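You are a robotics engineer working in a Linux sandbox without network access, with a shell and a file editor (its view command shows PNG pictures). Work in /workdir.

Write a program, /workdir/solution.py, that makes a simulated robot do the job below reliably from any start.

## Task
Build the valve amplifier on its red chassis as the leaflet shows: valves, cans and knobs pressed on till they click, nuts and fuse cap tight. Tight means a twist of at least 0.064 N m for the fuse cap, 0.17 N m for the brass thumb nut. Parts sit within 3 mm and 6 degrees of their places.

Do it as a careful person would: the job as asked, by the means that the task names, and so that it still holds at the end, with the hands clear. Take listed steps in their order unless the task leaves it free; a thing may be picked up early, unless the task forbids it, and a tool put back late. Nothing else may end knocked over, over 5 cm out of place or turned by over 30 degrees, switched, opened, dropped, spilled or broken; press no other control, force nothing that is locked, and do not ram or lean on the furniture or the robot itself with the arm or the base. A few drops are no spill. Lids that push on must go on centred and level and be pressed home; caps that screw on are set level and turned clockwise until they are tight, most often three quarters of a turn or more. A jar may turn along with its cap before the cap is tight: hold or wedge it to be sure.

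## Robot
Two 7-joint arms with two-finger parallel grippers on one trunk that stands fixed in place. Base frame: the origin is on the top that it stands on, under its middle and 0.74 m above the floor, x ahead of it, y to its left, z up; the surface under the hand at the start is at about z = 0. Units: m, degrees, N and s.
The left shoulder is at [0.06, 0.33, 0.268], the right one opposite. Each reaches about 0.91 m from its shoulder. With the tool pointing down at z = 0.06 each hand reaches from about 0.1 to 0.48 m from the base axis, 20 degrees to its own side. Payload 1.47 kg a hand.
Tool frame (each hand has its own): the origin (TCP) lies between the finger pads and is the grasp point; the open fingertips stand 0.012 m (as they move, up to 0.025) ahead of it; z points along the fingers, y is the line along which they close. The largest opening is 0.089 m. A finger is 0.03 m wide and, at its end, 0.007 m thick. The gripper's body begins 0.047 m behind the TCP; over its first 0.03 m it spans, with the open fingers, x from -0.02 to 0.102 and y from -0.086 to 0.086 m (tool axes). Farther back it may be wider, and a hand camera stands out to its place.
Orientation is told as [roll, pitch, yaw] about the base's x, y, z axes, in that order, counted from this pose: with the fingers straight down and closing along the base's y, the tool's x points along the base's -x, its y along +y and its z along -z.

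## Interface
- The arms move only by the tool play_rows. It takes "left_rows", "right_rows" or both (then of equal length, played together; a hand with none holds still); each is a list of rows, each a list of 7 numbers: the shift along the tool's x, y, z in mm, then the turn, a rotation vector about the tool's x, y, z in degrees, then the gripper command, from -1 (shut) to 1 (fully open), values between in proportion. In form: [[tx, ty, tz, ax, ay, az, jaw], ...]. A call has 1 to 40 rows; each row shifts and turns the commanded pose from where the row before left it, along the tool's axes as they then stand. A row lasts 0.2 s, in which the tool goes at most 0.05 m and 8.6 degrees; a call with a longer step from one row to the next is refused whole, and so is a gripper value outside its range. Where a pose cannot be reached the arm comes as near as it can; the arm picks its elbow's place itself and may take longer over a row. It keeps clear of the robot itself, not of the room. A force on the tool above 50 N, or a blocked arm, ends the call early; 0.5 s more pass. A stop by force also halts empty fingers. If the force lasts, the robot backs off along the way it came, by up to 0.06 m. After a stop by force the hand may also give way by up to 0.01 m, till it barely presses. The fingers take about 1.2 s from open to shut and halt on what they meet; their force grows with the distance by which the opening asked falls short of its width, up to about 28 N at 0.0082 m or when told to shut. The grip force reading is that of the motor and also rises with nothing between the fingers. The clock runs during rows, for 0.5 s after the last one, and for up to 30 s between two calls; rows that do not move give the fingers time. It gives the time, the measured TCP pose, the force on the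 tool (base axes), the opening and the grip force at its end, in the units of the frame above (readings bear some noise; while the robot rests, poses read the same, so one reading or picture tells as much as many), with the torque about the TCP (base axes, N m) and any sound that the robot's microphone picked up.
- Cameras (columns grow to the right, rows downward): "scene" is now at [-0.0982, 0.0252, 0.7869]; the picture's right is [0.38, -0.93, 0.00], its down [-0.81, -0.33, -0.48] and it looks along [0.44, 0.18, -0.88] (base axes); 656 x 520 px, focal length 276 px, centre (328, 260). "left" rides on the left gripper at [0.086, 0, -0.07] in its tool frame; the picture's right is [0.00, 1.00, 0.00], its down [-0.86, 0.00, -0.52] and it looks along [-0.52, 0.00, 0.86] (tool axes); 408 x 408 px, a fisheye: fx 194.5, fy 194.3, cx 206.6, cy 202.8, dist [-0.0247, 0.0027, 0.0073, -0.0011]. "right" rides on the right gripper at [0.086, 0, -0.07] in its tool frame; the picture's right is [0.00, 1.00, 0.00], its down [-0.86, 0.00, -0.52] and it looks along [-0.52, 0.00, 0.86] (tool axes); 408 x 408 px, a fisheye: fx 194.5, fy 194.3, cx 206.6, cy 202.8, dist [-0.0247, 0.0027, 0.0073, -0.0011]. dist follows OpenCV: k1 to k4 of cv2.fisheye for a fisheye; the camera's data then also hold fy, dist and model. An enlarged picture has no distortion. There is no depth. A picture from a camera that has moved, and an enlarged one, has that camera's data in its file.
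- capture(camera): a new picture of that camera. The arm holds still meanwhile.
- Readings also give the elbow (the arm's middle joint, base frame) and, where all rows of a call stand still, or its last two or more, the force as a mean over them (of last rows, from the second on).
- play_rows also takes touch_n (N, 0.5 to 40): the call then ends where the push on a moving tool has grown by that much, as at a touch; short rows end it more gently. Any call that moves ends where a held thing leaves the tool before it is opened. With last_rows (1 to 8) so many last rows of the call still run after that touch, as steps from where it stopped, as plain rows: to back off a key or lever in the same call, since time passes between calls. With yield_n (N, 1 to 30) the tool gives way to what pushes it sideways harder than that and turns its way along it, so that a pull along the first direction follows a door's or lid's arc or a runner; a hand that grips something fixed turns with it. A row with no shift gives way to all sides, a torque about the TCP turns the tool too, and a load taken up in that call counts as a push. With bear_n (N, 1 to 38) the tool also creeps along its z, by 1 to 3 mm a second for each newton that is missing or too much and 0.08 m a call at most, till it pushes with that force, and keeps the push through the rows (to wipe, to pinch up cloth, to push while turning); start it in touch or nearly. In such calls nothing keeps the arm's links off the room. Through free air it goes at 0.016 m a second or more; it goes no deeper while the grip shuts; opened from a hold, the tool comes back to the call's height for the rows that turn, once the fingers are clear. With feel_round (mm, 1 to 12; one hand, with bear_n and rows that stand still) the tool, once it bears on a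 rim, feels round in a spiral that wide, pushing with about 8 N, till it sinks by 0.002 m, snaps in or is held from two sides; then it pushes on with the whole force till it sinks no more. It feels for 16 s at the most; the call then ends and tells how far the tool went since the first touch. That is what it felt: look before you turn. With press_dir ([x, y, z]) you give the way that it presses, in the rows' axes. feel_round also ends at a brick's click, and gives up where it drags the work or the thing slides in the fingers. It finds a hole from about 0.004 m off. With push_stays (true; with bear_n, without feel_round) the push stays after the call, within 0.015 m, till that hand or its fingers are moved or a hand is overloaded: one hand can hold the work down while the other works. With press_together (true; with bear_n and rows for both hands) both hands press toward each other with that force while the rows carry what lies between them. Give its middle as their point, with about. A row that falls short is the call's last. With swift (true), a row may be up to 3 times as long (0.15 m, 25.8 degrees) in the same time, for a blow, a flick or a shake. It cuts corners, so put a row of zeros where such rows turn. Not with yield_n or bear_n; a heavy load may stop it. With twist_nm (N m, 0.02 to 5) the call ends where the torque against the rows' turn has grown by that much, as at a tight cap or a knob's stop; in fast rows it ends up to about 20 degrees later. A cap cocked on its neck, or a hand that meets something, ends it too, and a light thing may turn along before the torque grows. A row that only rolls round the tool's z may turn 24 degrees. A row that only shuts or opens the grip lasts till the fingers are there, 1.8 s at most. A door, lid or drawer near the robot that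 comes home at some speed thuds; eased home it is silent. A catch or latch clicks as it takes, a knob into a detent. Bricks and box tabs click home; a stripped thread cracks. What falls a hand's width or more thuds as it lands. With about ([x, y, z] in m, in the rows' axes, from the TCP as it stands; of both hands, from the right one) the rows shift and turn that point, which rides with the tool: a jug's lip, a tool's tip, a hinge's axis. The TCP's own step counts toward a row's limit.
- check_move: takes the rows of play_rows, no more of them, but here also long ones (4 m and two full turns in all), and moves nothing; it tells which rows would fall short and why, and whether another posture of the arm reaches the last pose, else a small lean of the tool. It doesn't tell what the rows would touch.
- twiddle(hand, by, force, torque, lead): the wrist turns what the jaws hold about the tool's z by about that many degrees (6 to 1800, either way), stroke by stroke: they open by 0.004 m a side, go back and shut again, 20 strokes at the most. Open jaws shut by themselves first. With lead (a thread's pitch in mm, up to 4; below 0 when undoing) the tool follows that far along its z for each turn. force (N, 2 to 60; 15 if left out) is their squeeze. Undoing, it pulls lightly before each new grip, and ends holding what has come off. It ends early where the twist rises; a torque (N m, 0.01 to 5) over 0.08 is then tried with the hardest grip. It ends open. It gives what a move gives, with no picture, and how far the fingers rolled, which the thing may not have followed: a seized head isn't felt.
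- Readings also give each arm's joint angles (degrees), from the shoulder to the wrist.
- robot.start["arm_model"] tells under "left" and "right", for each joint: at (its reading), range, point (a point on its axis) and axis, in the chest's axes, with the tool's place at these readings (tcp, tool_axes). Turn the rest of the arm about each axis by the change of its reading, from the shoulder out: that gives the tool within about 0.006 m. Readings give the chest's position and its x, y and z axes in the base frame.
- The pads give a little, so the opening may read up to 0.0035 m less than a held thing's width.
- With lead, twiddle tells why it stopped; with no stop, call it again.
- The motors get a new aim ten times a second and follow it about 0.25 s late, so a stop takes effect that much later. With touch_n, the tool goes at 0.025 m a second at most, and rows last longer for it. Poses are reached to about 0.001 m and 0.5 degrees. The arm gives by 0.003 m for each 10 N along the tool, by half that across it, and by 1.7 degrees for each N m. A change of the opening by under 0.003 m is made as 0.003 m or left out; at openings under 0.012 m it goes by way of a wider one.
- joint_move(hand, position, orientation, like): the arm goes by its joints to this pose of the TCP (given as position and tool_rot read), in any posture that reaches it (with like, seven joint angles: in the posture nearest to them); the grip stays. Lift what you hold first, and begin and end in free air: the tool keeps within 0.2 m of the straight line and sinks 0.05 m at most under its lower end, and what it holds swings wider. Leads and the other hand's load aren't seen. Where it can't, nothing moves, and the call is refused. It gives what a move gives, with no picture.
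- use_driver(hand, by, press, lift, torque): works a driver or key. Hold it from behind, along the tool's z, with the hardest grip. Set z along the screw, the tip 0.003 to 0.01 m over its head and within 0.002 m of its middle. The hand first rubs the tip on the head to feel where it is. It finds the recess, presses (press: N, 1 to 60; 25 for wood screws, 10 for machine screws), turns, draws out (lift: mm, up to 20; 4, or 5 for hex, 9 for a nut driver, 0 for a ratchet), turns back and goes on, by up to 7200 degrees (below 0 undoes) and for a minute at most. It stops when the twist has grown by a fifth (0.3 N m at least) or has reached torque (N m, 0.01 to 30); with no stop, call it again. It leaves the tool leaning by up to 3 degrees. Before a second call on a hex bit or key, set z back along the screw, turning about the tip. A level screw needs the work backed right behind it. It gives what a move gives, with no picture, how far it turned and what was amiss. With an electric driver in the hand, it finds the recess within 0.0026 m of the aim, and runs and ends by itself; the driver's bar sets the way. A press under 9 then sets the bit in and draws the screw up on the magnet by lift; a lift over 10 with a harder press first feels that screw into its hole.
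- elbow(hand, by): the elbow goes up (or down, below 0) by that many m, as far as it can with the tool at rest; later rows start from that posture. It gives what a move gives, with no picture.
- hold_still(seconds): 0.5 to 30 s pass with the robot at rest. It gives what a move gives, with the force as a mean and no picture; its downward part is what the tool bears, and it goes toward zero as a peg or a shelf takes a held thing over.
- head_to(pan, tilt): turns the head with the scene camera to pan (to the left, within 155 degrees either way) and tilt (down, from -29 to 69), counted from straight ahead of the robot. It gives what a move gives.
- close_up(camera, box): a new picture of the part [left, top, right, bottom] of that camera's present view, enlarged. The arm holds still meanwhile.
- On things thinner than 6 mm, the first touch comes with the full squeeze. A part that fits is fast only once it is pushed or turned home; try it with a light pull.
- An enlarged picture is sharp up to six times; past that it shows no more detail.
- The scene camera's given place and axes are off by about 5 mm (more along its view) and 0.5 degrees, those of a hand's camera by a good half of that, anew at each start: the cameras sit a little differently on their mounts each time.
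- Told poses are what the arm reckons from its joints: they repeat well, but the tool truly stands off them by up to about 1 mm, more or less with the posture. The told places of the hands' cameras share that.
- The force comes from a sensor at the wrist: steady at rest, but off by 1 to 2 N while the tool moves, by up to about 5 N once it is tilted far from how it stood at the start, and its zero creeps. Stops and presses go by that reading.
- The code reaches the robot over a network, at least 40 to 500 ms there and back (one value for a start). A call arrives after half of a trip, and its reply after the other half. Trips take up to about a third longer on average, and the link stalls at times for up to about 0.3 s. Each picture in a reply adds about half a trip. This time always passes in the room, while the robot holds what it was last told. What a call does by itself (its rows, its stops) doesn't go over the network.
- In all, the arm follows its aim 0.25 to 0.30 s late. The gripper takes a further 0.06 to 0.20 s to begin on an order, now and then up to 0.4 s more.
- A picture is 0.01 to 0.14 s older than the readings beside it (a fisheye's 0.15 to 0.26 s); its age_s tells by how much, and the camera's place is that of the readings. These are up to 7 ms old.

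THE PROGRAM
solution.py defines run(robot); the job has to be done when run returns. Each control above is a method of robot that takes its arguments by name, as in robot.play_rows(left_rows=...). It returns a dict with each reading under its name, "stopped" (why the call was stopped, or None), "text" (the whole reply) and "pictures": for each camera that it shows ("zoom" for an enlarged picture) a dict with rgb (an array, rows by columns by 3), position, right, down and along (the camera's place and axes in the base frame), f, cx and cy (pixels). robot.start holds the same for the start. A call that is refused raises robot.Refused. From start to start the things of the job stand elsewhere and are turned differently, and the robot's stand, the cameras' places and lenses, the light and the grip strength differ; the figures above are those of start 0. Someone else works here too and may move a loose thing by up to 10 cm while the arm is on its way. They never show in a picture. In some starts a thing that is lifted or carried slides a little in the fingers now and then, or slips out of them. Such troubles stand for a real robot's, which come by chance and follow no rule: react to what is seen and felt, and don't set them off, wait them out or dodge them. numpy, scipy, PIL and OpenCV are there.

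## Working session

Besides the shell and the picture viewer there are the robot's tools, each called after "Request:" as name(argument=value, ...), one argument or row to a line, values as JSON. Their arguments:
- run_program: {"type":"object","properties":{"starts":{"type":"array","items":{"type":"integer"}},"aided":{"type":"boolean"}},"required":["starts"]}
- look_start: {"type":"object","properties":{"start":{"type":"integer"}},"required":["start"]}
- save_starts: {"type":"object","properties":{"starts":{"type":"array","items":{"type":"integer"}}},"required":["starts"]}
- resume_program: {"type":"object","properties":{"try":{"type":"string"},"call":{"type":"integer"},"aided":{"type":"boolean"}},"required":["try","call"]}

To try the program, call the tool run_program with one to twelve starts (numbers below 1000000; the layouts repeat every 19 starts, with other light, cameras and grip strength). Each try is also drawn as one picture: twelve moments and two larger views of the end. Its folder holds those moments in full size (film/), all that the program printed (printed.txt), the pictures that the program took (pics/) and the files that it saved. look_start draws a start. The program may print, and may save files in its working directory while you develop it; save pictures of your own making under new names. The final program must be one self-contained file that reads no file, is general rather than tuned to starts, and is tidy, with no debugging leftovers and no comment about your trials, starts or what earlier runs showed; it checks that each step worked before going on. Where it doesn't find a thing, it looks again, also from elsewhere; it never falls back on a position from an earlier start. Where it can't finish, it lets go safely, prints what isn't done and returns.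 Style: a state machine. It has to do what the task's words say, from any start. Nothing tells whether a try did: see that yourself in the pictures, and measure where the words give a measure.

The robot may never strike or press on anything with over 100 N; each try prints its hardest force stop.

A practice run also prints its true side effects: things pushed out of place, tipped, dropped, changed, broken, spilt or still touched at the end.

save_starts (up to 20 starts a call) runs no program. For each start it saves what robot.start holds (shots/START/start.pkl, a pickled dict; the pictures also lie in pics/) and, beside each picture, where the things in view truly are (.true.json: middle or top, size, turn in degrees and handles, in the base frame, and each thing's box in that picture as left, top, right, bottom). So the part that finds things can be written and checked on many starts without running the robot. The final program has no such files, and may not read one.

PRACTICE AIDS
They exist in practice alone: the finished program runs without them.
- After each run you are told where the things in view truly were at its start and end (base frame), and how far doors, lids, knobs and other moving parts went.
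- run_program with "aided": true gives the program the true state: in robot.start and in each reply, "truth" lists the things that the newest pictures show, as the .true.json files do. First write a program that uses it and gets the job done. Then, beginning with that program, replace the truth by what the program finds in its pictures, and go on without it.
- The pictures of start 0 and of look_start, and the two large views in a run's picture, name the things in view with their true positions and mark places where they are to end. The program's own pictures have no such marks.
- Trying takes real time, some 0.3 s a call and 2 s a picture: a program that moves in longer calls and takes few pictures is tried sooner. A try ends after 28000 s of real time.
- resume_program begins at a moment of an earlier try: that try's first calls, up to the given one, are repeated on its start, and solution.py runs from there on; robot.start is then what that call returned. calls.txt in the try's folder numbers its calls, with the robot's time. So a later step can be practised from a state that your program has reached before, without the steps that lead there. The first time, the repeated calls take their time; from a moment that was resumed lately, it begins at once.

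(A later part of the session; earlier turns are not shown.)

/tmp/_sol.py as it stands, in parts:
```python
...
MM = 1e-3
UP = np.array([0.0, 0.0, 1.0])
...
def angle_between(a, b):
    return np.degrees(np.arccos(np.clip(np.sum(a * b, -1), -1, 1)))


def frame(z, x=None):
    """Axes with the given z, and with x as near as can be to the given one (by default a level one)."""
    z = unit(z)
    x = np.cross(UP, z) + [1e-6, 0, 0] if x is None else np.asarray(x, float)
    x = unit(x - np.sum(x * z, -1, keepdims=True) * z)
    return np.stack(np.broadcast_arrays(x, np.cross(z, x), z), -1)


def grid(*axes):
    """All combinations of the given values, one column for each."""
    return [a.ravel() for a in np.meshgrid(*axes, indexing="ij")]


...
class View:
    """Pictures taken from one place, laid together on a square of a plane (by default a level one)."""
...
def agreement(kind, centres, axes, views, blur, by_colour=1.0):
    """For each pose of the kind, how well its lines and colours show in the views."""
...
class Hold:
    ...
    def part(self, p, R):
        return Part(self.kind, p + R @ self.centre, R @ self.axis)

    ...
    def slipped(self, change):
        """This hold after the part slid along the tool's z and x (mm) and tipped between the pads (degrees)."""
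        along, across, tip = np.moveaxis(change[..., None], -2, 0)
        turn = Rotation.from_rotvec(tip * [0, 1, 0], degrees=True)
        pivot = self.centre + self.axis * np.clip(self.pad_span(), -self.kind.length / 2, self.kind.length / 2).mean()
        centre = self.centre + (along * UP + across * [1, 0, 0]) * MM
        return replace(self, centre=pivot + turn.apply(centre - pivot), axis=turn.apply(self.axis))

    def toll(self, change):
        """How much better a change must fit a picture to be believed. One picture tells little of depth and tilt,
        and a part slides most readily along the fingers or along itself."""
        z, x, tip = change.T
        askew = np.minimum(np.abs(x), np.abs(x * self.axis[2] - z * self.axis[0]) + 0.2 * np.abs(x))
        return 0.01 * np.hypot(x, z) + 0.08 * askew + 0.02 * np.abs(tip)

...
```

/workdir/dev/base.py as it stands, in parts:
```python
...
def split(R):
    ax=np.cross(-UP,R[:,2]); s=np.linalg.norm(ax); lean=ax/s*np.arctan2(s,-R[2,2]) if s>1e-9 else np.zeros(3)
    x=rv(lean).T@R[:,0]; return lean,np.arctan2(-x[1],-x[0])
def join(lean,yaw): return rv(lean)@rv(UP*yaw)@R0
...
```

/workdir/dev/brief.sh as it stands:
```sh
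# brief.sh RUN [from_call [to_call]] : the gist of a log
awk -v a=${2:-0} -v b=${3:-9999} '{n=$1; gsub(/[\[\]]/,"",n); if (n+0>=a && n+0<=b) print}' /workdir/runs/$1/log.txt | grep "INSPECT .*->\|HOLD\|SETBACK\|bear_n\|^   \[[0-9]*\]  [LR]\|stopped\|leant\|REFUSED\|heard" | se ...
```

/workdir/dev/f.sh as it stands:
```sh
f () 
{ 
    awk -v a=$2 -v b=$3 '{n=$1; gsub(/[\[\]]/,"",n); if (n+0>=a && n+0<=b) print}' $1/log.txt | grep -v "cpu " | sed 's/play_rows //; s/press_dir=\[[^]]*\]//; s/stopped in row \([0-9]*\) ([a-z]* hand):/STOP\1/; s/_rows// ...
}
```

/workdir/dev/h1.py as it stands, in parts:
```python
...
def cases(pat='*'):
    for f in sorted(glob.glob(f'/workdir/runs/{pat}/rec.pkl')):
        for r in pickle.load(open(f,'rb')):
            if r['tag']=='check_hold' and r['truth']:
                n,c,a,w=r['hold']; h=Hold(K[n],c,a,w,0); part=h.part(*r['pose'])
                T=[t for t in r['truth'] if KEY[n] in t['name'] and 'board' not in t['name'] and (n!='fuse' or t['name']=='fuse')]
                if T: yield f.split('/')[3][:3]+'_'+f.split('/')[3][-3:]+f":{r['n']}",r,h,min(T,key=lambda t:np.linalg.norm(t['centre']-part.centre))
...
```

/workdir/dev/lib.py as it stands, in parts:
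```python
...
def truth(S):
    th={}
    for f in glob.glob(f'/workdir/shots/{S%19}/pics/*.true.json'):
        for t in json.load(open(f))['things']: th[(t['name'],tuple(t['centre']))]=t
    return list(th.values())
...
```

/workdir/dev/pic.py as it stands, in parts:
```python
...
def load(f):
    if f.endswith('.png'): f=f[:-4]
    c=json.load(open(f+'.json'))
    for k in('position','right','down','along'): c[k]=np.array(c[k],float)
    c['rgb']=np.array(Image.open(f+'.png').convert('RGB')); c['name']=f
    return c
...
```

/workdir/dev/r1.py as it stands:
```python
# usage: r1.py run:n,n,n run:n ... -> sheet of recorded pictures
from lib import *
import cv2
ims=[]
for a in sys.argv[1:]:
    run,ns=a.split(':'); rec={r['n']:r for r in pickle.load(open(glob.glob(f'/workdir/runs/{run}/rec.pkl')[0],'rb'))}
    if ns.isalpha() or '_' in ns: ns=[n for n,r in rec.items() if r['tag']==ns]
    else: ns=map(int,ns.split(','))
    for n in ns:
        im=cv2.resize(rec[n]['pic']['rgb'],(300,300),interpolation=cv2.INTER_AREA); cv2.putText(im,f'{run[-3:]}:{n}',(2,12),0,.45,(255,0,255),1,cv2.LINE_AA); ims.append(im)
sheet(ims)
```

View /workdir/pics/m.png

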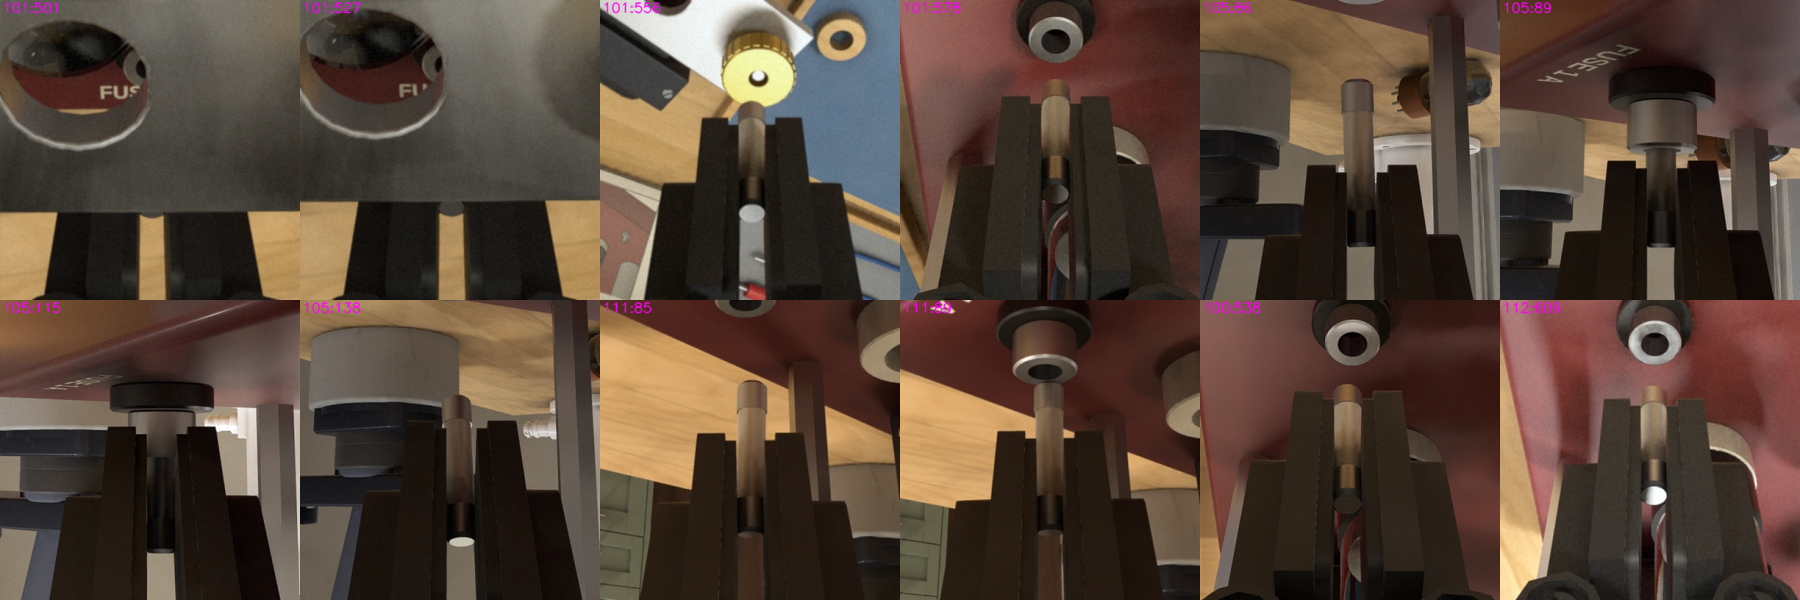

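```bash
cd /workdir/dev; cat > h5.py <<'E'
from h1 import *
def check(r,hold):
    (p,R)=r['pose']; kind=hold.kind; camera=types.SimpleNamespace(error=r['error'],wood=r['wood'],place=(r['pic']['position']-p)@R)
    centre = p + R @ hold.centre
    half, axes = min(kind.length / 2 + kind.radius / 2, 0.045) + 0.012, frame(p + R @ camera.place - centre, R[:, 1])
    view = View([r['pic']], camera, centre, half, half / 200, axes)
    out=[]
    for first in((1, 1, (8, 6, 3), 8),(1,.5,(2,1,1),8)):
      changes = np.zeros((1, 3))
      for blur, step, counts, keep in (first, (0.5, 0.4, (2, 2, 2), 3), (0.3, 0.15, (2, 2, 2), 1)):
        around = np.stack(grid(*(np.arange(-count, count + 1) for count in counts)), 1) * step * [1.4, 1.4, 4]
        changes = (changes[:, None] + around).reshape(-1, 3)
        if first[1]==.5: changes=changes[(np.hypot(*changes[:,:2].T)<2.2)&(abs(changes[:,2])<4)]
        tried = hold.slipped(changes)
        raw=agreement(kind, p + tried.centre @ R.T, tried.axis @ R.T, [view], blur * MM, 0)
        scores = raw - hold.toll(changes)
        changes = changes[np.argsort(-scores)[:keep]]
      out.append((changes[0],scores.max()))
    return out
for name,r,h,t in cases('02*'):
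    if abs(t['tilt']-180)<3: continue
    p,R=r['pose']; (c,s),(c0,s0)=check(r,h); g=h.slipped(c)
    e0,e1=(np.linalg.norm(x.part(p,R).centre-t['centre'])*1e3 for x in(h,g))
    if np.hypot(*c[:2])>2.2 or abs(c[2])>4 or e0>3.3: print(name,h.kind.name[:9].ljust(9),c,f's {s:.2f} near {s0:.2f} gain {s-s0:.2f}  err {e0:.1f}->{e1:.1f}',f"tilt {angle_between(h.part(p,R).axis,UP):.0f}->{angle_between(g.part(p,R).axis,UP):.0f}/{t['tilt']}")
E
time python h5.py
```

```text
020_105:89 fuse      [-9.  0.  0.] s 0.32 near 0.26 gain 0.06  err 1.1->8.1 tilt 1->1/2
020_105:138 fuse      [-12.7   0.    0. ] s 0.58 near 0.52 gain 0.05  err 7.0->17.5 tilt 0->0/25
021_100:64 valve gua [ 2.   0.2 -6.2] s 0.77 near 0.59 gain 0.18  err 5.3->1.5 tilt 90->96/7
021_100:88 fuse      [-6.4  0.   0. ] s 0.15 near 0.07 gain 0.07  err 0.9->6.3 tilt 0->0/1
021_111:104 fuse cap  [ 0.   2.4 -0.6] s 0.53 near 0.51 gain 0.02  err 1.3->1.3 tilt 45->44/45
026_100:89 fuse      [-7.3  0.   0. ] s 0.11 near 0.05 gain 0.06  err 0.7->6.7 tilt 0->0/1
026_100:276 fuse cap  [4.  0.  1.2] s 0.60 near 0.37 gain 0.22  err 3.1->0.9 tilt 0->1/0
026_100:293 fuse cap  [4.3 0.  0.6] s 0.53 near 0.26 gain 0.28  err 3.3->1.0 tilt 0->1/0
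026_100:310 fuse cap  [4. 0. 0.] s 0.60 near 0.38 gain 0.22  err 3.1->0.9 tilt 0->0/0
026_100:327 fuse cap  [3.1 0.  0.8] s 0.67 near 0.61 gain 0.06  err 2.3->0.8 tilt 0->1/0
026_100:344 fuse cap  [3.6 0.  0. ] s 0.54 near 0.43 gain 0.11  err 3.1->0.8 tilt 0->0/0
026_100:361 fuse cap  [4.  0.  1.6] s 0.72 near 0.43 gain 0.29  err 3.2->0.8 tilt 0->2/0
026_105:505 fuse cap  [ 1.5  2.1 -1.2] s 1.02 near 0.82 gain 0.19  err 2.8->0.6 tilt 0->1/0
026_111:118 fuse cap  [ 0.   3.  -1.6] s 0.40 near 0.35 gain 0.05  err 1.4->1.8 tilt 45->44/44
026_111:289 fuse cap  [4.  0.4 1.8] s 0.73 near 0.44 gain 0.29  err 3.1->1.1 tilt 0->2/0
026_111:306 fuse cap  [4.2 0.  0.6] s 0.73 near 0.46 gain 0.27  err 3.5->1.1 tilt 0->0/0
026_111:323 fuse cap  [2.9 0.  1.6] s 0.77 near 0.75 gain 0.01  err 2.5->0.4 tilt 0->1/0
026_114:340 fuse cap  [1.1 0.  0. ] s 0.02 near 0.02 gain 0.00  err 3.3->2.3 tilt 0->0/0
026_114:418 knob      [2.2 0.  0. ] s 0.84 near 0.84 gain 0.00  err 0.7->1.9 tilt 0->0/2
026_114:439 knob      [3.6 0.  0. ] s 0.07 near 0.09 gain -0.01  err 0.3->3.7 tilt 0->0/0
027_100:325 valve gua [ 5.7  0.2 -0.6] s 0.57 near 0.33 gain 0.24  err 4.3->4.6 tilt 90->91/0
027_100:329 valve gua [-1.2  0.  -3. ] s 0.63 near 0.62 gain 0.00  err 4.7->3.8 tilt 88->91/1
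027_101:95 power val [1.2 0.  7.8] s 0.45 near 0.33 gain 0.12  err 3.1->1.7 tilt 70->78/77
027_101:501 fuse      [-9.7  0.   0. ] s 0.21 near 0.10 gain 0.11  err 1.3->9.0 tilt 0->0/0
027_101:503 fuse      [1.2 0.  0. ] s 0.24 near 0.24 gain 0.00  err 9.5->8.4 tilt 0->0/0
027_101:527 fuse      [-10.9   0.    0. ] s 0.20 near 0.07 gain 0.13  err 0.4->11.0 tilt 0->0/0
027_101:529 fuse      [2. 0. 0.] s 0.51 near 0.51 gain 0.00  err 10.9->9.0 tilt 0->0/0
027_101:556 fuse      [-7.2  0.   0. ] s 0.23 near 0.22 gain 0.01  err 0.4->7.2 tilt 0->0/0
027_102:179 small val [-0.8  0.   1.2] s 0.47 near 0.47 gain 0.00  err 6.4->6.8 tilt 45->47/64
027_102:191 small val [8.7 0.  0. ] s 0.78 near 0.54 gain 0.24  err 8.2->1.9 tilt 0->0/1
027_102:409 thumb nut [2.9 0.  0. ] s 0.85 near 0.77 gain 0.08  err 1.3->3.7 tilt 90->90/90
027_102:474 thumb nut [ 2.5  0.  -1.6] s 0.74 near 0.72 gain 0.02  err 1.0->2.2 tilt 45->43/44
027_102:498 thumb nut [2.3 0.  0. ] s 0.88 near 0.87 gain 0.01  err 1.2->2.5 tilt 45->45/45
027_103:222 screening [3.4 0.  0. ] s 0.75 near 0.66 gain 0.09  err 2.7->1.8 tilt 45->45/46
027_103:658 knob      [-9.4  0.   0. ] s 0.05 near 0.03 gain 0.02  err 0.9->8.5 tilt 0->0/0
027_110:115 power val [0.2 0.  7.6] s 0.46 near 0.35 gain 0.11  err 2.6->1.4 tilt 45->52/53
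027_110:147 small val [-0.6  0.   0. ] s 0.36 near 0.36 gain 0.00  err 4.9->5.4 tilt 45->45/57
027_110:179 small val [4.7 0.  0. ] s 0.62 near 0.51 gain 0.10  err 4.1->0.8 tilt 45->45/55
027_112:247 screening [2.4 0.  0.8] s 0.82 near 0.81 gain 0.02  err 1.0->1.8 tilt 0->1/0
027_112:292 thumb nut [5.9 0.  2.2] s 1.19 near 0.16 gain 1.03  err 4.2->1.9 tilt 0->3/0
027_113:107 power val [-2.4  0.   1.6] s 0.71 near 0.69 gain 0.02  err 2.1->1.9 tilt 0->2/2
027_113:314 thumb nut [3. 0. 0.] s 0.94 near 0.88 gain 0.06  err 1.4->3.4 tilt 0->0/1
027_113:400 thumb nut [2.4 0.  0. ] s 1.16 near 1.15 gain 0.01  err 0.4->2.2 tilt 0->0/1
027_113:771 fuse cap  [2.5 0.  1.4] s 0.51 near 0.51 gain 0.00  err 1.2->2.4 tilt 0->1/0
027_118:148 small val [2.3 0.  0. ] s 0.64 near 0.64 gain 0.00  err 2.4->3.3 tilt 45->45/44
027_118:744 knob      [2.3 0.  0.6] s 0.77 near 0.76 gain 0.00  err 1.0->2.4 tilt 0->1/0
real	0m31.510s
user	0m30.315s
sys	0m2.299s
```

```bash
cd /workdir/dev; . ./f.sh; cd ../runs; f 027_start101 496 501 260; echo ...; f 027_start101 546 556 330; echo; f 027_start113 264 292 240
```

```text
496 944.2 close_up camera=right 
   [496] CHASSIS 252.8 224.1 -99.48 ([0.252, 0.224, 0.077], -99.0) 
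497 944.2 check_move right=9  right hand would fall short: row 1, 2, 3, 4, 5, 6, 7, 8, 9 (row 1: the arm would meet the other arm; short by 0.007 m and 1.0 degrees; another posture of the arm reaches the last pose)
498 944.2 check_move right=9  right hand would fall short: row 1, 2, 3, 4, 5, 6, 7, 8, 9 (row 1: the arm would meet the other arm; short by 0.007 m and 0.0 degrees; another posture of the arm reaches the last pose)
499 944.2 check_move right=16  every row is in reach
500 949.1 right=13 swift=True  R [181.5,144.6,123.1] [0.1,-0.1,170.3] F[0.0,-0.2,0.4] T[0.02,0.01,-0.02] w6.4/26.8 q[77,11,-1,121,0,48,85]
501 949.1 close_up camera=right 
   [501] HOLD phi0[4,41]x-0  err[-0.9  0.6 -0.7] tilt 0/0 -> phi0[-6,31]x-0  err[-0.9  0.6  9. ] tilt 0/0
   [501] SETBACK the part has slid in the fingers
   [501] == RECOVER fuse
...
546 1012.6 check_move right=19  every row is in reach
547 1017.9 right=19 swift=True  R [244.0,325.9,232.3] [0.1,0.1,29.9] F[-0.5,-0.5,1.0] T[0.07,-0.06,-0.03] w6.4/27.4 q[86,54,-33,40,26,91,-144]
548 1017.9 close_up camera=right 
   [548] CHASSIS 253.3 223.7 -99.50 ([0.252, 0.224, 0.077], -99.0) 
549 1017.9 check_move right=10  right hand would fall short: row 2, 3, 4, 5, 6, 7, 8, 9, 10 (row 2: the arm would meet the other arm; short by 0.033 m and 7.0 degrees; another posture of the arm reaches the last pose)
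550 1017.9 check_move right=10  right hand would fall short: row 2, 3, 4, 5, 6, 7, 8, 9, 10 (row 2: the arm would meet the other arm; short by 0.033 m and 6.0 degrees; another posture of the arm reaches the last pose)
551 1017.9 check_move right=21  right hand would fall short: row 3, 4, 5, 6, 7, 8, 9, 10, 11, 12, 13, 14, 15, 16, 17, 18, 19, 20, 21 (row 3: the arm would meet the other arm; short by 0.003 m and 5.0 degrees; another posture of the arm reaches the last pose)
552 1017.9 check_move right=14  right hand would fall short: row 3, 4, 5, 6, 7, 8, 9, 10, 11, 12, 13, 14 (row 3: the arm would meet the other arm; short by 0.023 m and 9.0 degrees; another posture of the arm reaches the last pose)
553 1017.9 check_move right=21  right hand would fall short: row 3, 4, 5, 6, 7, 8, 9, 10, 11, 12, 13, 14, 15, 16, 17, 18, 19, 20, 21 (row 3: the arm would meet the other arm; short by 0.003 m and 5.0 degrees; another posture of the arm reaches the last pose)
554 1017.9 check_move right=22  right hand would fall short: row 3, 4, 5, 6, 7, 8, 9, 10, 11, 12, 13, 14, 15, 16, 17, 18, 19, 20, 21, 22 (row 3: the arm would meet the other arm; short by 0.002 m and 3.0 degrees; another posture of the arm reaches the last pose)
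   [554] SETBACK the right hand cannot get to the place
   [554] == RECOVER fuse
555 1021.8 right=3  R [243.1,325.4,255.3] [0.0,0.0,30.3] F[0.4,-0.6,0.5] T[0.07,0.08,-0.03] w6.4/27.0 q[82,59,-31,26,26,99,-142] right hand out of reach, approached as far as the arm can: row 2 (row 2: the arm is stretched; short by 0.017 m and 0.0 degrees)
556 1021.8 close_up camera=right 
   [556] HOLD phi-0[4,41]x1  err[-0.4  0.1  0. ] tilt 0/0 -> phi-0[-3,34]x1  err[-0.4  0.1  7.3] tilt 0/0
   [556] == DECIDE fuse
   [556] == PUT_DOWN fuse

264 383.5 close_up camera=right 
265 383.5 check_move right=7  every row is in reach
266 385.9 right=7 swift=True  R [383.7,-167.7,225.9] [0.3,0.2,169.9] F[-0.4,-0.4,0.4] T[0.05,-0.06,0.01] w38.0/0.0 q[77,-30,-44,137,-22,67,56]
267 385.9 close_up camera=right 
   [267] INSPECT valve guard [375.5 -69.6  20. ] -> [374.9 -70.2  19.7] [-0.0, 1.0, 0.0] s1.91 err[-0.1 -0.2 -0.3] tilt 90/0
   [267] == PICK guard
268 385.9 check_move left=21 right=21  every row is in reach
269 390.7 left=16 right=16 swift=True  L [373.9,-69.8,56.5] [0.1,0.3,-89.9] F[-0.1,0.2,0.0] T[-0.02,-0.01,0.02] w53.6/0.1 q[175,-42,-118,116,-48,53,174] R [397.2,-452.6,279.5] [0.1,-0.1,160.0] F[-0.4,-0.5,0.6] T[0.08,-0.06,0.0] w38.0/0.0 q[
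270 392.7 left=7 touch_n=4  L [375.8,-68.7,40.5] [-0.4,0.1,-89.9] F[-0.1,0.0,0.0] T[0.02,-0.02,0.02] w53.6/0.0 q[176,-45,-119,116,-51,52,175] left hand out of reach, approached as far as the arm can: row 7 (row 7: joint 1, 7 at its end (1 i
271 394.1 left=1  L [375.7,-68.7,40.5] [-0.4,0.1,-90.2] F[-0.5,0.0,0.4] T[0.17,0.02,0.06] w38.0/27.7 q[176,-45,-119,116,-51,52,175]
272 395.1 left=2  L [375.3,-69.2,89.9] [-0.4,0.1,-90.2] F[-0.2,0.1,-1.8] T[-0.01,-0.04,0.01] w38.0/27.7 q[172,-40,-112,115,-45,57,172]
   [272]  L phi90[-13,17]x-2
   [272] == DECIDE guard
   [272] == FIT guard
273 395.1 check_move left=13  every row is in reach
274 398.6 left=13 swift=True  L [272.4,408.1,265.4] [0.0,0.1,-150.0] F[0.2,0.1,-1.5] T[0.0,0.03,0.01] w38.0/27.9 q[73,-95,-38,144,-46,122,78]
275 398.6 close_up camera=left 
   [275] CHASSIS 295.6 248.3 177.75 ([0.296, 0.25, 0.077], 178.0) 
276 398.6 check_move left=7  every row is in reach
277 400.4 left=4 swift=True  L [297.1,253.6,197.3] [0.1,-0.4,177.8] F[-0.2,0.2,-1.6] T[-0.01,-0.02,0.02] w38.0/27.2 q[97,-90,-51,152,-54,107,73]
278 400.4 close_up camera=left 
   [278] HOLD phi90[-13,17]x-2  err[-0.6 -0.4 -0.5] tilt 90/1 -> phi90[-14,17]x-2  err[-0.6 -0.4 -0.7] tilt 91/1
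279 402.5 left=6 touch_n=4  L [297.5,253.0,180.6] [-0.2,0.6,177.4] F[-0.1,0.0,-1.3] T[0.0,-0.02,0.02] w38.0/27.9 q[96,-90,-53,155,-57,105,72]
280 405.4 left=12 bear_n=3   L [297.0,253.0,175.1] [-0.2,0.7,177.3] F[-0.2,0.2,-0.5] T[0.01,-0.11,0.0] w38.0/28.0 q[95,-91,-54,156,-58,104,72]
281 408.9 left=3 bear_n=6  feel_round=4  L [296.0,253.3,167.6] [-0.2,1.9,177.1] F[-0.5,-0.1,0.4] T[0.0,-0.1,0.01] w38.0/27.7 q[93,-91,-55,158,-59,103,72] the left tool went since the first touch: [-0.0007, 0.0005, -0.0057] STOP3 it sank and
282 412.3 left=14 bear_n=6   L [296.1,252.9,167.6] [0.0,1.9,177.4] F[-0.6,-1.6,4.8] T[-0.02,0.05,0.04] w38.0/27.6 q[93,-91,-55,158,-59,103,72]
283 415.7 left=14 bear_n=6   L [296.3,254.0,164.9] [-0.2,1.2,177.4] F[0.0,1.2,1.1] T[0.01,0.31,0.13] w38.0/28.3 q[93,-90,-56,158,-59,102,71]
284 415.7 close_up camera=left 
   [284] HOLD phi90[-14,17]x-2  err[-0.8 -0.9 -1.1] tilt 89/3 -> phi89[-14,17]x-2  err[-0.8 -0.9 -1.5] tilt 88/3
   [284] SETBACK the part did not go home
   [284] == RECOVER guard
285 417.1 left=3  L [295.3,253.0,224.5] [0.0,2.1,176.9] F[0.0,0.2,-1.6] T[-0.01,0.0,0.0] w38.0/27.7 q[96,-87,-46,151,-50,106,72]
286 417.1 close_up camera=left 
   [286] HOLD phi90[-14,17]x-2  err[-0.5  0.  -0.6] tilt 88/4 -> phi89[-14,17]x-2  err[-0.5  0.  -0.9] tilt 87/4
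   [286] == DECIDE guard
   [286] == FIT guard
287 417.1 check_move left=4  every row is in reach
288 419.1 left=4 swift=True  L [333.7,395.0,207.1] [-0.3,-0.2,177.1] F[-0.2,-0.3,-1.6] T[0.03,-0.04,0.01] w38.0/27.6 q[81,-99,-51,145,-61,119,48]
289 419.1 close_up camera=left 
   [289] CHASSIS 295.5 248.8 177.70 ([0.296, 0.25, 0.077], 178.0) 
290 419.1 check_move left=7  every row is in reach
291 420.9 left=4 swift=True  L [297.1,253.0,197.3] [-0.1,-1.4,177.8] F[0.1,0.2,-1.7] T[-0.03,0.0,0.01] w38.0/27.2 q[97,-88,-52,152,-53,106,72]
292 420.9 close_up camera=left 
   [292] HOLD phi89[-14,17]x-2  err[-1.  -0.9 -1.1] tilt 90/0 -> phi89[-13,17]x-2  err[-1.  -0.9 -1.1] tilt 90/0
```

```bash
cd /workdir/dev; cat src/10_robot.py
```

```text
# ---------------------------------------------------------------------------------------------- the robot

FULL_OPENING = 0.0887
PAD_WIDTH, PAD_LENGTH = 0.030, 0.037
MAST = rod([0, 0, 0], [-0.03, 0, 0.7], 0.055)
PARK = {"left": (45, 0.45, 0.28), "right": (-20, 0.36, 0.28)}   # bearing and distance from the shoulder, height


def tip_depth(opening):
    """How far the fingertips stand ahead of the TCP; the fingers swing on 55 mm links."""
    return np.sqrt(0.055 ** 2 - (opening / 2 - 0.009) ** 2) - 0.0299


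def pointing_down(camera_bearing):
    return frame(-UP, heading(camera_bearing))


def finger_points(opening):
    """The skin of both fingers and their links, in tool axes."""
    inner, tip = opening / 2 / MM, tip_depth(opening) / MM
    pieces = [box([0, inner + 3.5, tip - 18.5], [30, 7, 37]).surface(5),
              box([0, inner + 10, tip - 25], [15, 6, 32]).surface(7),
              box([0, inner + 11, tip - 52], [30, 14, 30]).surface(10)]
    elbow = min(inner + 52, 86)
    for a, b in (((inner + 15, tip - 40), (elbow, tip - 66)), ((elbow, tip - 68), (50, tip - 92))):
        pieces += [np.linspace([x, *a], [x, *b], 10) for x in (-8, 0, 8)]
    finger = np.vstack(pieces) * MM
    return np.vstack([finger, finger * [1, -1, 1]])


def body_points():
    """The skin of the gripper's body, its camera and the wrist, in tool axes."""
    pieces = []
    for z in np.arange(-46, -151, -8):
        share = (-46 - z) / 104
        ring = heading(np.arange(0, 360, 10.0))
        ring = np.sign(ring) * np.abs(ring) ** (0.6 + 0.3 * share)
        pieces.append(ring * [26 + 11 * share, 51 - 7 * share ** 3, 0] + z * UP)
    pieces += [pieces[0] * [scale, scale, 1] for scale in (0.35, 0.7)]
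    pieces += [rod([0, 0, -160], [0, 0, -285], 40).surface(16),
               box([-45, 0, -101], [26, 36, 38]).surface(9),
               Solid(np.array([89.0, 0, -82]), rotation([0, -31, 0]), np.array([14.0, 14, 12])).surface(8),
               rod([33, 0, -120], [80, 0, -90], 6).surface(9)]
    return np.vstack(pieces) * MM


BODY_POINTS = body_points()


@cache
def hand_points(opening):
    return np.vstack([finger_points(opening), BODY_POINTS])


class Arm:
    """Kinematics of one arm, from the robot's own description of it."""

    def __init__(self, model, chest, chest_axes):
        chest_axes = np.array(chest_axes)
        self.at = np.array(model["at"])
        self.low, self.high = np.array(model["range"]).T
        self.points = np.array(model["point"]) @ chest_axes + chest
        self.axes = unit(np.array(model["axis"]) @ chest_axes)
        self.tcp = np.array(model["tcp"]) @ chest_axes + chest
        tool = np.array(model["tool_axes"]) @ chest_axes
        self.tool = frame(tool[2], tool[0])
        self.shoulder = self.points[1]
        self.foot = self.shoulder * [1, 1, 0]

    def forward(self, q):
        """For rows of joint angles: the tool's position and axes, and each joint's point and axis."""
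        turn, shift = np.tile(np.eye(3), (len(q), 1, 1)), np.zeros((len(q), 3))
        points, axes = [], []
        for j in range(7):
            points.append(turn @ self.points[j] + shift)
            axes.append(turn @ self.axes[j])
            turn = turn @ rotation(self.axes[j] * (q[:, j, None] - self.at[j]))
            shift = points[-1] - turn @ self.points[j]
        return turn @ self.tcp + shift, turn @ self.tool, np.stack(points, 1), np.stack(axes, 1)

    def solve(self, p, R):
        """For rows of poses: the elbow-up joint angles, and their ease (degrees left to the nearest limit)."""
        wrist = p - 0.27 * R[:, :, 2] - self.shoulder
        span = np.linalg.norm(wrist, axis=1)
        q = np.zeros((len(p), 7))
        q[:, 0] = np.sign(self.axes[0, 2]) * bearing(wrist)
        q[:, 1] = np.interp(span, [0.2, 0.45, 0.68], [-45, 0, 50])
        q[:, 3] = np.interp(span, [0.2, 0.45, 0.68], [160, 110, 35])
        q[:, 5] = 180 - q[:, 3] - q[:, 1]
        roll = np.einsum("ni,nij->nj", R[:, :, 0], self.forward(q)[1])
        q[:, 6] = bearing(roll) * np.sign(self.axes[6] @ self.tool[:, 2])
        free = [0, 1, 3, 4, 5, 6]
        for _ in range(16):
            at, turn, points, axes = self.forward(q)
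            miss = np.c_[p - at, 0.2 * np.radians(rotation_vector(R @ np.swapaxes(turn, 1, 2)))]
            J = np.concatenate([np.cross(axes, at[:, None] - points), 0.2 * axes], 2)[:, free]
            step = np.degrees(np.linalg.solve(J @ np.swapaxes(J, 1, 2) + 1e-4 * np.eye(6), J @ miss[..., None]))
            q[:, free] += step[..., 0] / np.maximum(1, np.abs(step).max(1) / 25)
        q[:, 6] = wrap(q[:, 6])
        low = np.maximum(self.low, [-110, -100, -90, 30, -140, 5, -160])
        high = np.minimum(self.high, [110, 100, 90, 180, 140, 170, 160])
        past_mast = MAST.distance(np.linspace(points[:, 3], points[:, 6], 6)).min(0) - 0.05
        ease = np.minimum(np.minimum(q - low, high - q).min(1), 500 * past_mast)
        return q, np.where(np.linalg.norm(miss, axis=1) < 0.0005, ease, -180)

    def column(self):
        return rod(self.foot, self.shoulder + 0.06 * UP, 0.072)

    def links(self, q):
        """The moving links at these joint angles, with the berth that the controller gives them."""
        tcp, _, points, axes = (a[0] for a in self.forward(np.array([q])))
        housing = rod(self.shoulder, self.shoulder + 0.135 * np.sign(self.axes[0, 2]) * axes[1], 0.066)
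        return [housing] + [rod(a, b, 0.07) for a, b in itertools.pairwise([*points[[1, 3, 4, 6]], tcp])]


class Rig:
    """The robot's controls, told in poses of the base frame. All moves start from the measured pose."""

    def __init__(self, robot):
        self.robot = robot
        self.reading = start = robot.start
        self.arms = {hand: Arm(start["arm_model"][hand], start["chest position"], start["chest axes"])
                     for hand in OTHER}
        self.jaws = {hand: self.opening(hand) for hand in OTHER}
        self.cameras = {hand: Camera(start["pictures"][hand], *self.pose(hand)) for hand in OTHER}

    def pose(self, hand):
        turn = Rotation.from_euler("xyz", self.reading[hand + "_tool_rot"], degrees=True).as_matrix()
        return np.array(self.reading[hand + "_position"]), turn * [-1, 1, -1]

    def opening(self, hand):
        return self.reading[hand + "_grip_width"]

    def force(self, hand):
        return np.array(self.reading[hand + "_ft_force"])

    def torque(self, hand):
        return np.array(self.reading[hand + "_wrist_torque"])

    def joints(self, hand):
        return np.array(self.reading[hand + "_joint angles"])

    def told(self, words):
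        return words in self.reading["text"]

    def call(self, name, **arguments):
        try:
            reply = getattr(self.robot, name)(**arguments)
        except self.robot.Refused as refusal:
            raise Setback(f"{name} was refused: {refusal}") from refusal
        if "left_position" in reply:
            self.reading = reply
        return reply

    def row(self, hand, shift=(0, 0, 0), turn=(0, 0, 0)):
        jaw = np.clip(2 * self.jaws[hand] / FULL_OPENING - 1, -1, 1)
        return [float(v) for v in (*np.divide(shift, MM), *turn, jaw)]

    def rows(self, hand, poses):
        return [self.row(hand, (p1 - p0) @ R0, rotation_vector(R0.T @ R1))
                for (p0, R0), (p1, R1) in itertools.pairwise([self.pose(hand), *poses])]

    def play(self, rows, **options):
        """Plays each hand's rows together; tells why they were stopped, if they were."""
        count = max(map(len, rows.values()))
        rows = {hand: some + [self.row(hand)] * (count - len(some)) for hand, some in rows.items()}
        for first in range(0, count, 40):
            self.call("play_rows", **{hand + "_rows": some[first:first + 40] for hand, some in rows.items()}, **options)
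            if self.reading["stopped"]:
                break
        return self.reading["stopped"]

    def follow(self, paths, **options):
        return self.play({hand: self.rows(hand, poses) for hand, poses in paths.items()}, **options)

    def reaches(self, paths):
        """Asks the controller whether the hands can go through these poses without meeting the robot."""
        count = max(map(len, paths.values()))
        keep = np.unique(np.linspace(count - 1, 0, min(count, 40)).round().astype(int))
        rows = {hand + "_rows": self.rows(hand, [poses[min(i, len(poses) - 1)] for i in keep])
                for hand, poses in paths.items()}
        return "fall short" not in self.call("check_move", **rows)["text"]

    def move(self, hand, p, R=None, step=0.03, **options):
        """Goes in a straight line; tells why it was stopped, if it was."""
        start = self.pose(hand)
        return self.follow({hand: line(start, (p, start[1] if R is None else R), step, 8)}, **options)

    def shift(self, hand, by, **options):
        return self.move(hand, self.pose(hand)[0] + by, **options)

    def grip(self, hand, opening):
        self.jaws[hand] = opening
        self.play({hand: [self.row(hand)]})
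        return self.opening(hand)

    def photograph(self, hand, points):
        """An enlarged picture that takes in the points."""
        camera = self.cameras[hand]
        return self.call("close_up", camera=hand, box=camera.box_round(points, *self.pose(hand)))["pictures"]["zoom"]


def line(start, end, step, turn):
    """Poses from one to another in steps of at most the given length and angle."""
    (p0, R0), (p1, R1) = start, end
    vector = rotation_vector(R1 @ R0.T)
    count = int(max(np.linalg.norm(p1 - p0) / step, np.linalg.norm(vector) / turn)) + 1
    return [(p0 + (p1 - p0) * k / count, rotation(vector * k / count) @ R0) for k in range(1, count + 1)]


class Camera:
    """A hand camera: its fisheye lens, its told place on the tool, the error found in that place,
    and the tones in which it sees the bench top."""

    def __init__(self, picture, p, R):
        self.lens = np.array([[picture["f"], 0, picture["cx"]], [0, picture["fy"], picture["cy"]], [0, 0, 1]])
        self.distortion = np.array(picture["dist"], float)
        self.size = picture["rgb"].shape[0]
        self.place = (picture["position"] - p) @ R
        self.axes = R.T @ picture_axes(picture)
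        self.error = np.zeros(6)
        self.wood = np.array([5.05, 0.43, 0.0])

    def box_round(self, points, p, R):
        rays = ((points - p) @ R - self.place) @ self.axes
        rays[:, 2] = np.maximum(rays[:, 2], 0.01)
        pixels = cv2.fisheye.projectPoints(rays[None], np.zeros(3), np.zeros(3), self.lens, self.distortion)[0][0]
        pixels = np.clip(pixels, 0, self.size)
        half = max(np.ptp(pixels, axis=0).max(), self.size / 6) / 2
        middle = np.clip((pixels.min(0) + pixels.max(0)) / 2, half, self.size - half)
        return [float(v) for v in np.clip([*(middle - half), *(middle + half)], 0, self.size)]


def picture_axes(picture):
    return frame(picture["along"], picture["right"])


def true_place(picture, error):
    axes = picture_axes(picture)
    return picture["position"] + axes @ error[:3], axes @ rotation(error[3:])


def project(picture, error, points):
    eye, axes = true_place(picture, error)
    rays = (points - eye) @ axes
    return picture["f"] * rays[..., :2] / np.maximum(rays[..., 2:], 1e-3) + [picture["cx"] - 0.5, picture["cy"] - 0.5]


def on_level(picture, error, pixel, z):
    """Where the ray through a pixel meets the given height."""
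    eye, axes = true_place(picture, error)
    ray = axes @ np.r_[(pixel - [picture["cx"] - 0.5, picture["cy"] - 0.5]) / picture["f"], 1]
    return eye + ray * (z - eye[2]) / ray[2]
```

```bash
cd /workdir/runs; python - <<'E'
import re,glob,numpy as np
for f in sorted(glob.glob('027*/log.txt')):
    out={'L':[],'R':[]}; worst={'L':0,'R':0}
    for l in open(f):
        for m in re.finditer(r' ([LR]) \[([^\]]*)\].*? q\[([^\]]*)\]',l):
            p=np.array(m[2].split(','),float); q=np.array(m[3].split(','),int)
            park={'L':[378,648,280],'R':[398,-453,280]}[m[1]]
            if np.linalg.norm(p-park)<8:
                s=f'{q[2]}'
                if not out[m[1]] or out[m[1]][-1]!=s: out[m[1]].append(s)
            # elbow swing
            sw=abs(np.sin(np.radians(q[1]))*np.sin(np.radians(q[2])))
            worst[m[1]]=max(worst[m[1]],sw)
    for h in 'LR': print(f[:12],h,f'{np.degrees(np.arcsin(worst[h])):.0f}',' '.join(out[h][:40]))
E
grep -n "joint_move" 027_start113/log.txt | cut -c1-250; . ../dev/f.sh; f 027_start113 0 268 400 | grep " L " | tail -8 | sed 's/F\[.* q\[/q[/' | cut -c1-170
```

```text
027_start100 L 88 -9 -18 -22 -14 -33 -66 -72 -70 -12 -32 -29 -60
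027_start100 R 69 -23 -32 -5 -24 -54 -25 -53 -54 -51 -39 -54
027_start101 L 52 9 -28 -22 -8 -7 -60 -73 -60 -74 -60 -73 -60 -12 -30 -21 -23 -13 -8 -20 -5 -18 -2 7 4 -6
027_start101 R 78 -29 -27 -14 -35 -43 -55 -42 -14 -126 -56 -53 -42 -51 -38 -25 -10 2 -5 -16
027_start102 L 52 -16 -11 -4 6 -11 -29 -61 -69 -68 -60 -27 -22 -2 -7 -31
027_start102 R 58 -35 -37 -47 -44 -52 -55 -54 -39 -28 -47 -53
027_start103 L 57 -8 4 13 18 9 -15 -26 -56 -34 -61 -25 -59 -56 -34
027_start103 R 70 -26 -36 -33 -32 -47 -55 -52 -55 -53 -126 -29
027_start110 L 53 -13 -11 -4 1 -10 -13 -16 -28 -30 -24 -25 -31
027_start110 R 46 -34 -42 -37 -50 -52 -55 -23 -29 -7 -18
027_start112 L 57 10 9 16 27 3 -60 -73 -72 -60 -71 -24 -60 -25 -26 -23 18 1 19 23 24 11 9 -5 -2 8 15 2 18 3
027_start112 R 57 -27 -24 -20 9 10 11 -6 17 -52 -27 -30 -16 -13 1 -5 -15 -1 11 6 20 39 29 18 29 18
027_start113 L 86 -10 10 26 41 -59 -73 -69 -59 -53 -39 -60 -26 -60 -55 -60 -31
027_start113 R 51 -38 -42 -29 -55 -53 -54 -48 -54 -53 -52 -25
027_start118 L 84 -18 -4 10 23 -59 -72 -71 -69 -60 -41 -32 -60 -74 -59 -134
027_start118 R 48 -33 -34 -30 -33 -47 -55 -51 -48 -53 -26
185:126 160.8 joint_move hand=left position=[0.38, 0.65, 0.28] orientation=[-0.2, 0.0, -135.3] like=[25.0, -5.36, -70.0, 114.29, -0.0, 71.06, -0.0]  L [378.5,647.9,279.8] [-0.3,0.2,-135.5] F[-0.2,-0.2,0.0] T[0.04,-0.03,0.01] w39.1/0.0 q[19,-12,-59,11
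593:397 633.7 joint_move hand=left position=[0.38, 0.65, 0.28] orientation=[-0.3, -0.2, -135.0] like=[25.0, -5.36, -70.0, 114.29, -0.0, 71.06, -0.0]  L [378.9,648.3,280.5] [-0.3,-0.2,-135.0] F[-0.3,0.4,-0.1] T[-0.05,-0.04,0.01] w34.0/0.0 q[19,-11,-60
801:584 918.7 joint_move hand=left position=[0.38, 0.65, 0.28] orientation=[0.0, 0.3, -135.0] like=[25.0, -5.36, -70.0, 114.29, -0.0, 71.06, -0.0]  L [376.7,647.4,280.7] [0.1,0.2,-135.0] F[0.0,0.0,-0.5] T[-0.02,-0.01,0.01] w33.6/0.1 q[20,-13,-60,114,
871:630 1021.6 joint_move hand=left position=[0.38, 0.65, 0.28] orientation=[-0.1, 0.0, -135.2] like=[25.0, -5.36, -70.0, 114.29, -0.0, 71.06, -0.0]  L [377.9,648.7,280.2] [-0.1,0.0,-135.2] F[0.1,0.3,-0.4] T[-0.05,0.03,0.0] w33.1/0.1 q[20,-12,-60,114
238 343.4 left=13 touch_n=4  L [401.5,382.1,35.2] [0.2,-0.4,75.8] q[79,-97,-86,147,-91,99,-58]
239 344.8 left=1  L [401.4,382.2,35.2] [-0.1,0.0,75.9] q[79,-98,-86,147,-91,98,-58]
240 345.7 left=2  L [401.4,382.4,86.3] [-0.1,0.0,75.9] q[81,-96,-77,146,-82,102,-57]
   [240]  L phi-90[-34,-4]x-19
242 349.9 left=16 swift=True  L [310.1,-39.2,243.4] [0.0,-44.5,-89.8] q[110,-46,-65,152,-29,18,156]
249 359.0 left=1  L [310.1,-38.7,243.5] [0.1,-44.5,-89.9] q[110,-46,-65,152,-29,18,156]
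250 360.2 left=3  L [309.9,3.0,286.1] [0.2,-44.6,-89.9] q[100,-57,-56,152,-28,32,155]
251 363.5 left=12 swift=True  L [380.2,648.2,280.9] [0.1,-0.3,-135.2] q[69,-77,-59,107,-66,114,49]
```

```bash
cd /workdir/runs; . ../dev/f.sh; f 027_start112 1358 1370 260; cat 027_start112/printed.txt | tail -5 | cut -c1-300; bash ../dev/brief.sh 027_start100 215 325 | cut -c1-200; grep -n "== " 027_start100/log.txt | sed -n '/second can/p' | cut -d' ' -f4-7 | tr '\n' ' '
```

```text
1358 1699.8 close_up camera=left 
1359 1699.8 check_move left=14  every row is in reach
1360 1703.7 left=14 swift=True  L [353.5,659.7,134.4] [-0.1,-0.1,-13.8] F[1.2,-0.3,-1.0] T[0.06,0.2,0.02] w33.6/0.1 q[-14,2,-34,131,2,47,116]
1361 1703.7 close_up camera=left 
   [1361] INSPECT knob [342.7 607.6  10.3] -> [342.8 606.4   9.5] [0.0, 0.0, 1.0] s1.40 err[ 0.8 -0.6 -0.5] tilt 0/0
   [1361] == PICK middle knob
1362 1703.7 check_move left=21  every row is in reach
1363 1708.8 left=16 swift=True  L [342.8,607.8,54.7] [0.1,-0.1,90.0] F[1.1,-0.1,-0.9] T[0.02,0.19,0.02] w39.6/0.1 q[-16,6,-28,144,5,31,-138]
1364 1711.4 left=10 touch_n=4  L [343.3,606.5,33.2] [0.1,-0.1,90.0] F[0.6,-0.3,0.0] T[0.06,0.17,0.02] w39.3/0.0 q[-16,10,-27,144,9,27,-141] STOP10 the force on the tool changed by as much as was asked
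   [1364] SETBACK the fingers met something on their way to the part
fuse cap: no fuse cap was found
fuse cap t=1692 search search search search search search search Xsearch@703 search search search search search search Xsearch@788 search search search search search search search Xsearch@872 search search search search search search Xsearch@956 search search search search search search search Xsear
the fingers met something on their way to the part
dev stop
end t=1711 calls=1364 real=2450 cpu=228  Xpick@1364
   [215]  L phi-90[-33,-3]x-18
   [220] HOLD phi-90[-33,-3]x-18  err[-0.7  0.2  0.4] tilt 45/45
   [225]  R phi0[6,43]x-1
   [232] HOLD phi0[6,43]x-1  err[-0.9  0.5  0.8] tilt 0/0
234 404.6 3 bear_n=28  feel_round=4  R [269.8,307.7,106.3] [0.1,0.8,106.5] F[-1.1,-0.6,1.4] T[0.09,-0.17,0.02] w27.6/27.6 : [0.0001, 0.0031, -0.0109] heard: snap STOP3 sank
   [242] INSPECT screening can [283.1 379.5  14.7] -> [283.4 381.2  14.7] [-1.0, 0.02, 0.02] s1.46 err[-0.6  4.2  0.7] tilt 89/90
   [248] INSPECT knob [233.2 395.2  20.3] -> [233.7 395.5  18.5] [0.0, 0.0, 1.0] s1.67 err[-0.3 -0.5 -0.5] tilt 0/0
   [253]  L phi-45[-7,40]x7
256 459.7 14 touch_n=4  L [242.1,-129.6,39.5] [0.1,-45.1,-100.0] F[-0.7,-1.1,0.7] T[0.13,-0.09,0.05] w22.8/28.1 STOP13 the force on the tool changed by as much as was asked
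   [264] INSPECT screening can [283.4 381.2  14.7] -> [283.2 381.1  14.4] [-1.0, 0.01, 0.01] s1.50 err[-0.8  4.1  0.4] tilt 90/90
   [269]  L end
272 496.0 12 touch_n=4  L [320.4,-279.4,34.8] [-0.1,0.1,90.0] F[-0.8,-0.1,0.5] T[0.07,-0.09,0.0] w62.9/27.0 STOP11 the force on the tool changed by as much as was asked
   [282] INSPECT screening can [ 320.4 -279.8   15.7] -> [ 320.5 -281.8   14.3] [-1.0, -0.01, 0.0] s1.87 err[-0.5 -0.8  0.3] tilt 90/90
   [287]  R phi-90[-24,6]x-9
   [292] HOLD phi-90[-24,6]x-9  err[-0.1 -0.3  0.4] tilt 45/45
   [297]  L phi0[16,53]x1
   [304] HOLD phi0[16,53]x1  err[-0.4 -0.4 -0.7] tilt 0/1
306 552.8 3 bear_n=28  feel_round=4  L [270.7,261.1,116.2] [0.6,0.6,50.3] F[-2.8,0.3,0.8] T[0.04,-0.18,0.03] w28.0/27.8 : [0.0005, 0.0018, -0.0091] heard: snap STOP3 sank
   [314] INSPECT valve guard [374.8 -71.9  19. ] -> [375.  -72.4  19.3] [0.0, 1.0, -0.0] s2.14 err[-0.  -1.4 -0.7] tilt 90/0
   [319]  R phi90[-15,15]x-0
   [325] HOLD phi90[-15,15]x-0  err[ 0.1 -3.5  2.6] tilt 90/0
[236] == CHOOSE second [236] == INSPECT second [242] == PICK second [242] == CLEAR_WAY second [242] == INSPECT second [248] == PICK second [253] == DECIDE second [253] == PUT_DOWN second [258] == CHOOSE second [258] == INSPECT second [264] == PICK second [269] == DECIDE second [269] == PUT_DOWN second [274] == CHOOSE second [274] == INSPECT second [282] == PICK second [287] == DECIDE second [287] == PASS_OVER second [297] == DECIDE second [297] == FIT second 
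```

```bash
cd /workdir/dev; python r1.py 027_start112:1358,1361 027_start100:$(python - <<'E'
import pickle
rec=pickle.load(open('/workdir/runs/027_start100/rec.pkl','rb'))
print(','.join(str(r['n']) for r in rec if r['step']=='second can' and r['tag']=='inspect'))
E
)
```

```text
(no output)
```

View /workdir/pics/m.png

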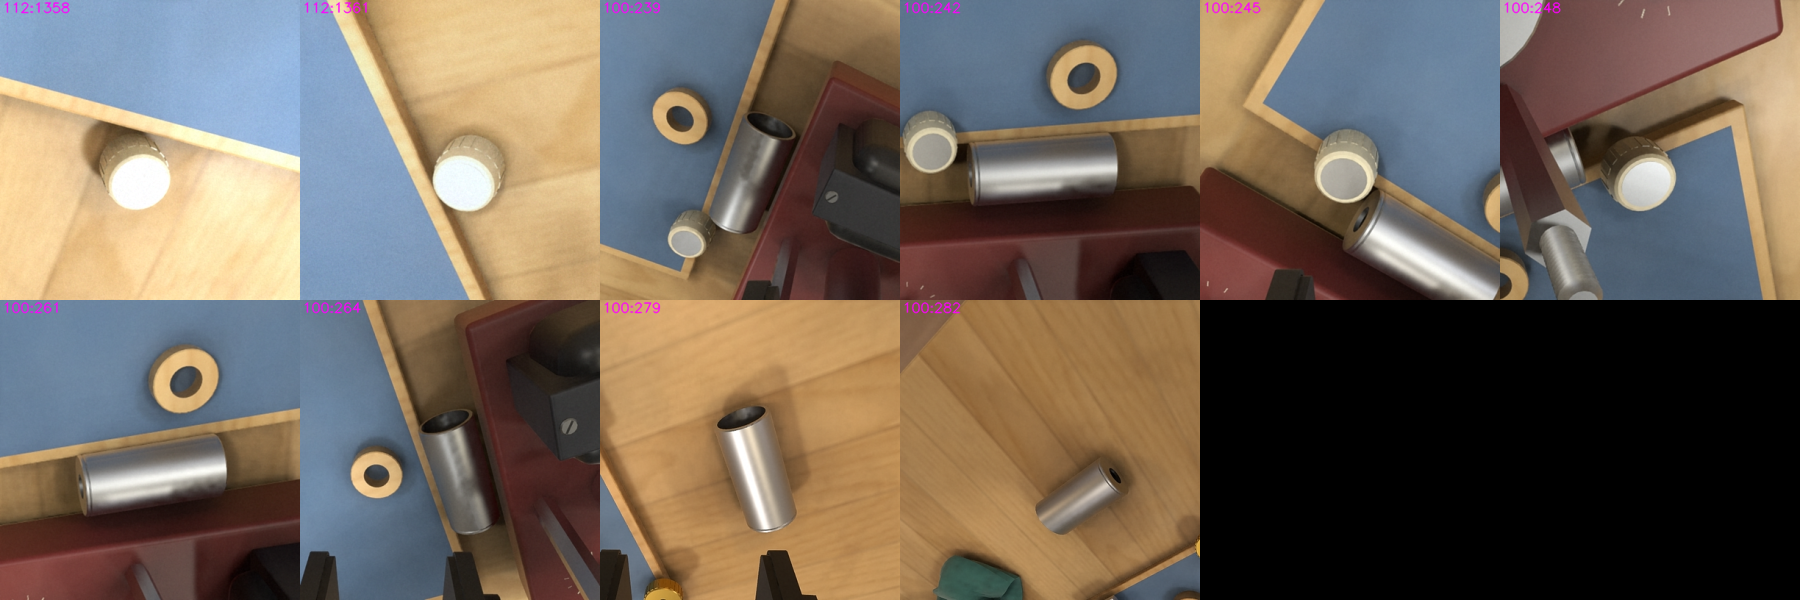

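```bash
cd /workdir/dev; python - <<'E'
from lib import *
np.set_printoptions(precision=1,suppress=True)
for S in range(100,119):
    d=pickle.load(open(f'bench{S}.pkl','rb')); T=[t for t in truth(S) if 'board' in t['name']]; o=''
    for n,c,a in d['boards']:
        t=min(T,key=lambda t:np.linalg.norm(np.array(t['centre'][:2])-c[:2]))
        o+=f" {n[:3]} {(c-t['centre'])[:2]*1e3} {(np.degrees(np.arctan2(a[1],a[0]))-t['yaw']+45)%90-45:.1f}"
    print(S,o)
print([(t['name'],t['size']) for t in T])
E
python - <<'E'
import pickle
rec=pickle.load(open('/workdir/runs/027_start112/rec.pkl','rb'))
for r in (rec[12],rec[18],rec[22],rec[-1]): print(r['n'],[(t['name'],t['centre'],t['yaw']) for t in r['truth'] if 'board' in t['name']])
E
```

```text
25 []
39 []
45 []
1361 []Traceback (most recent call last):
  File "<stdin>", line 6, in <module>
ValueError: min() iterable argument is empty
```

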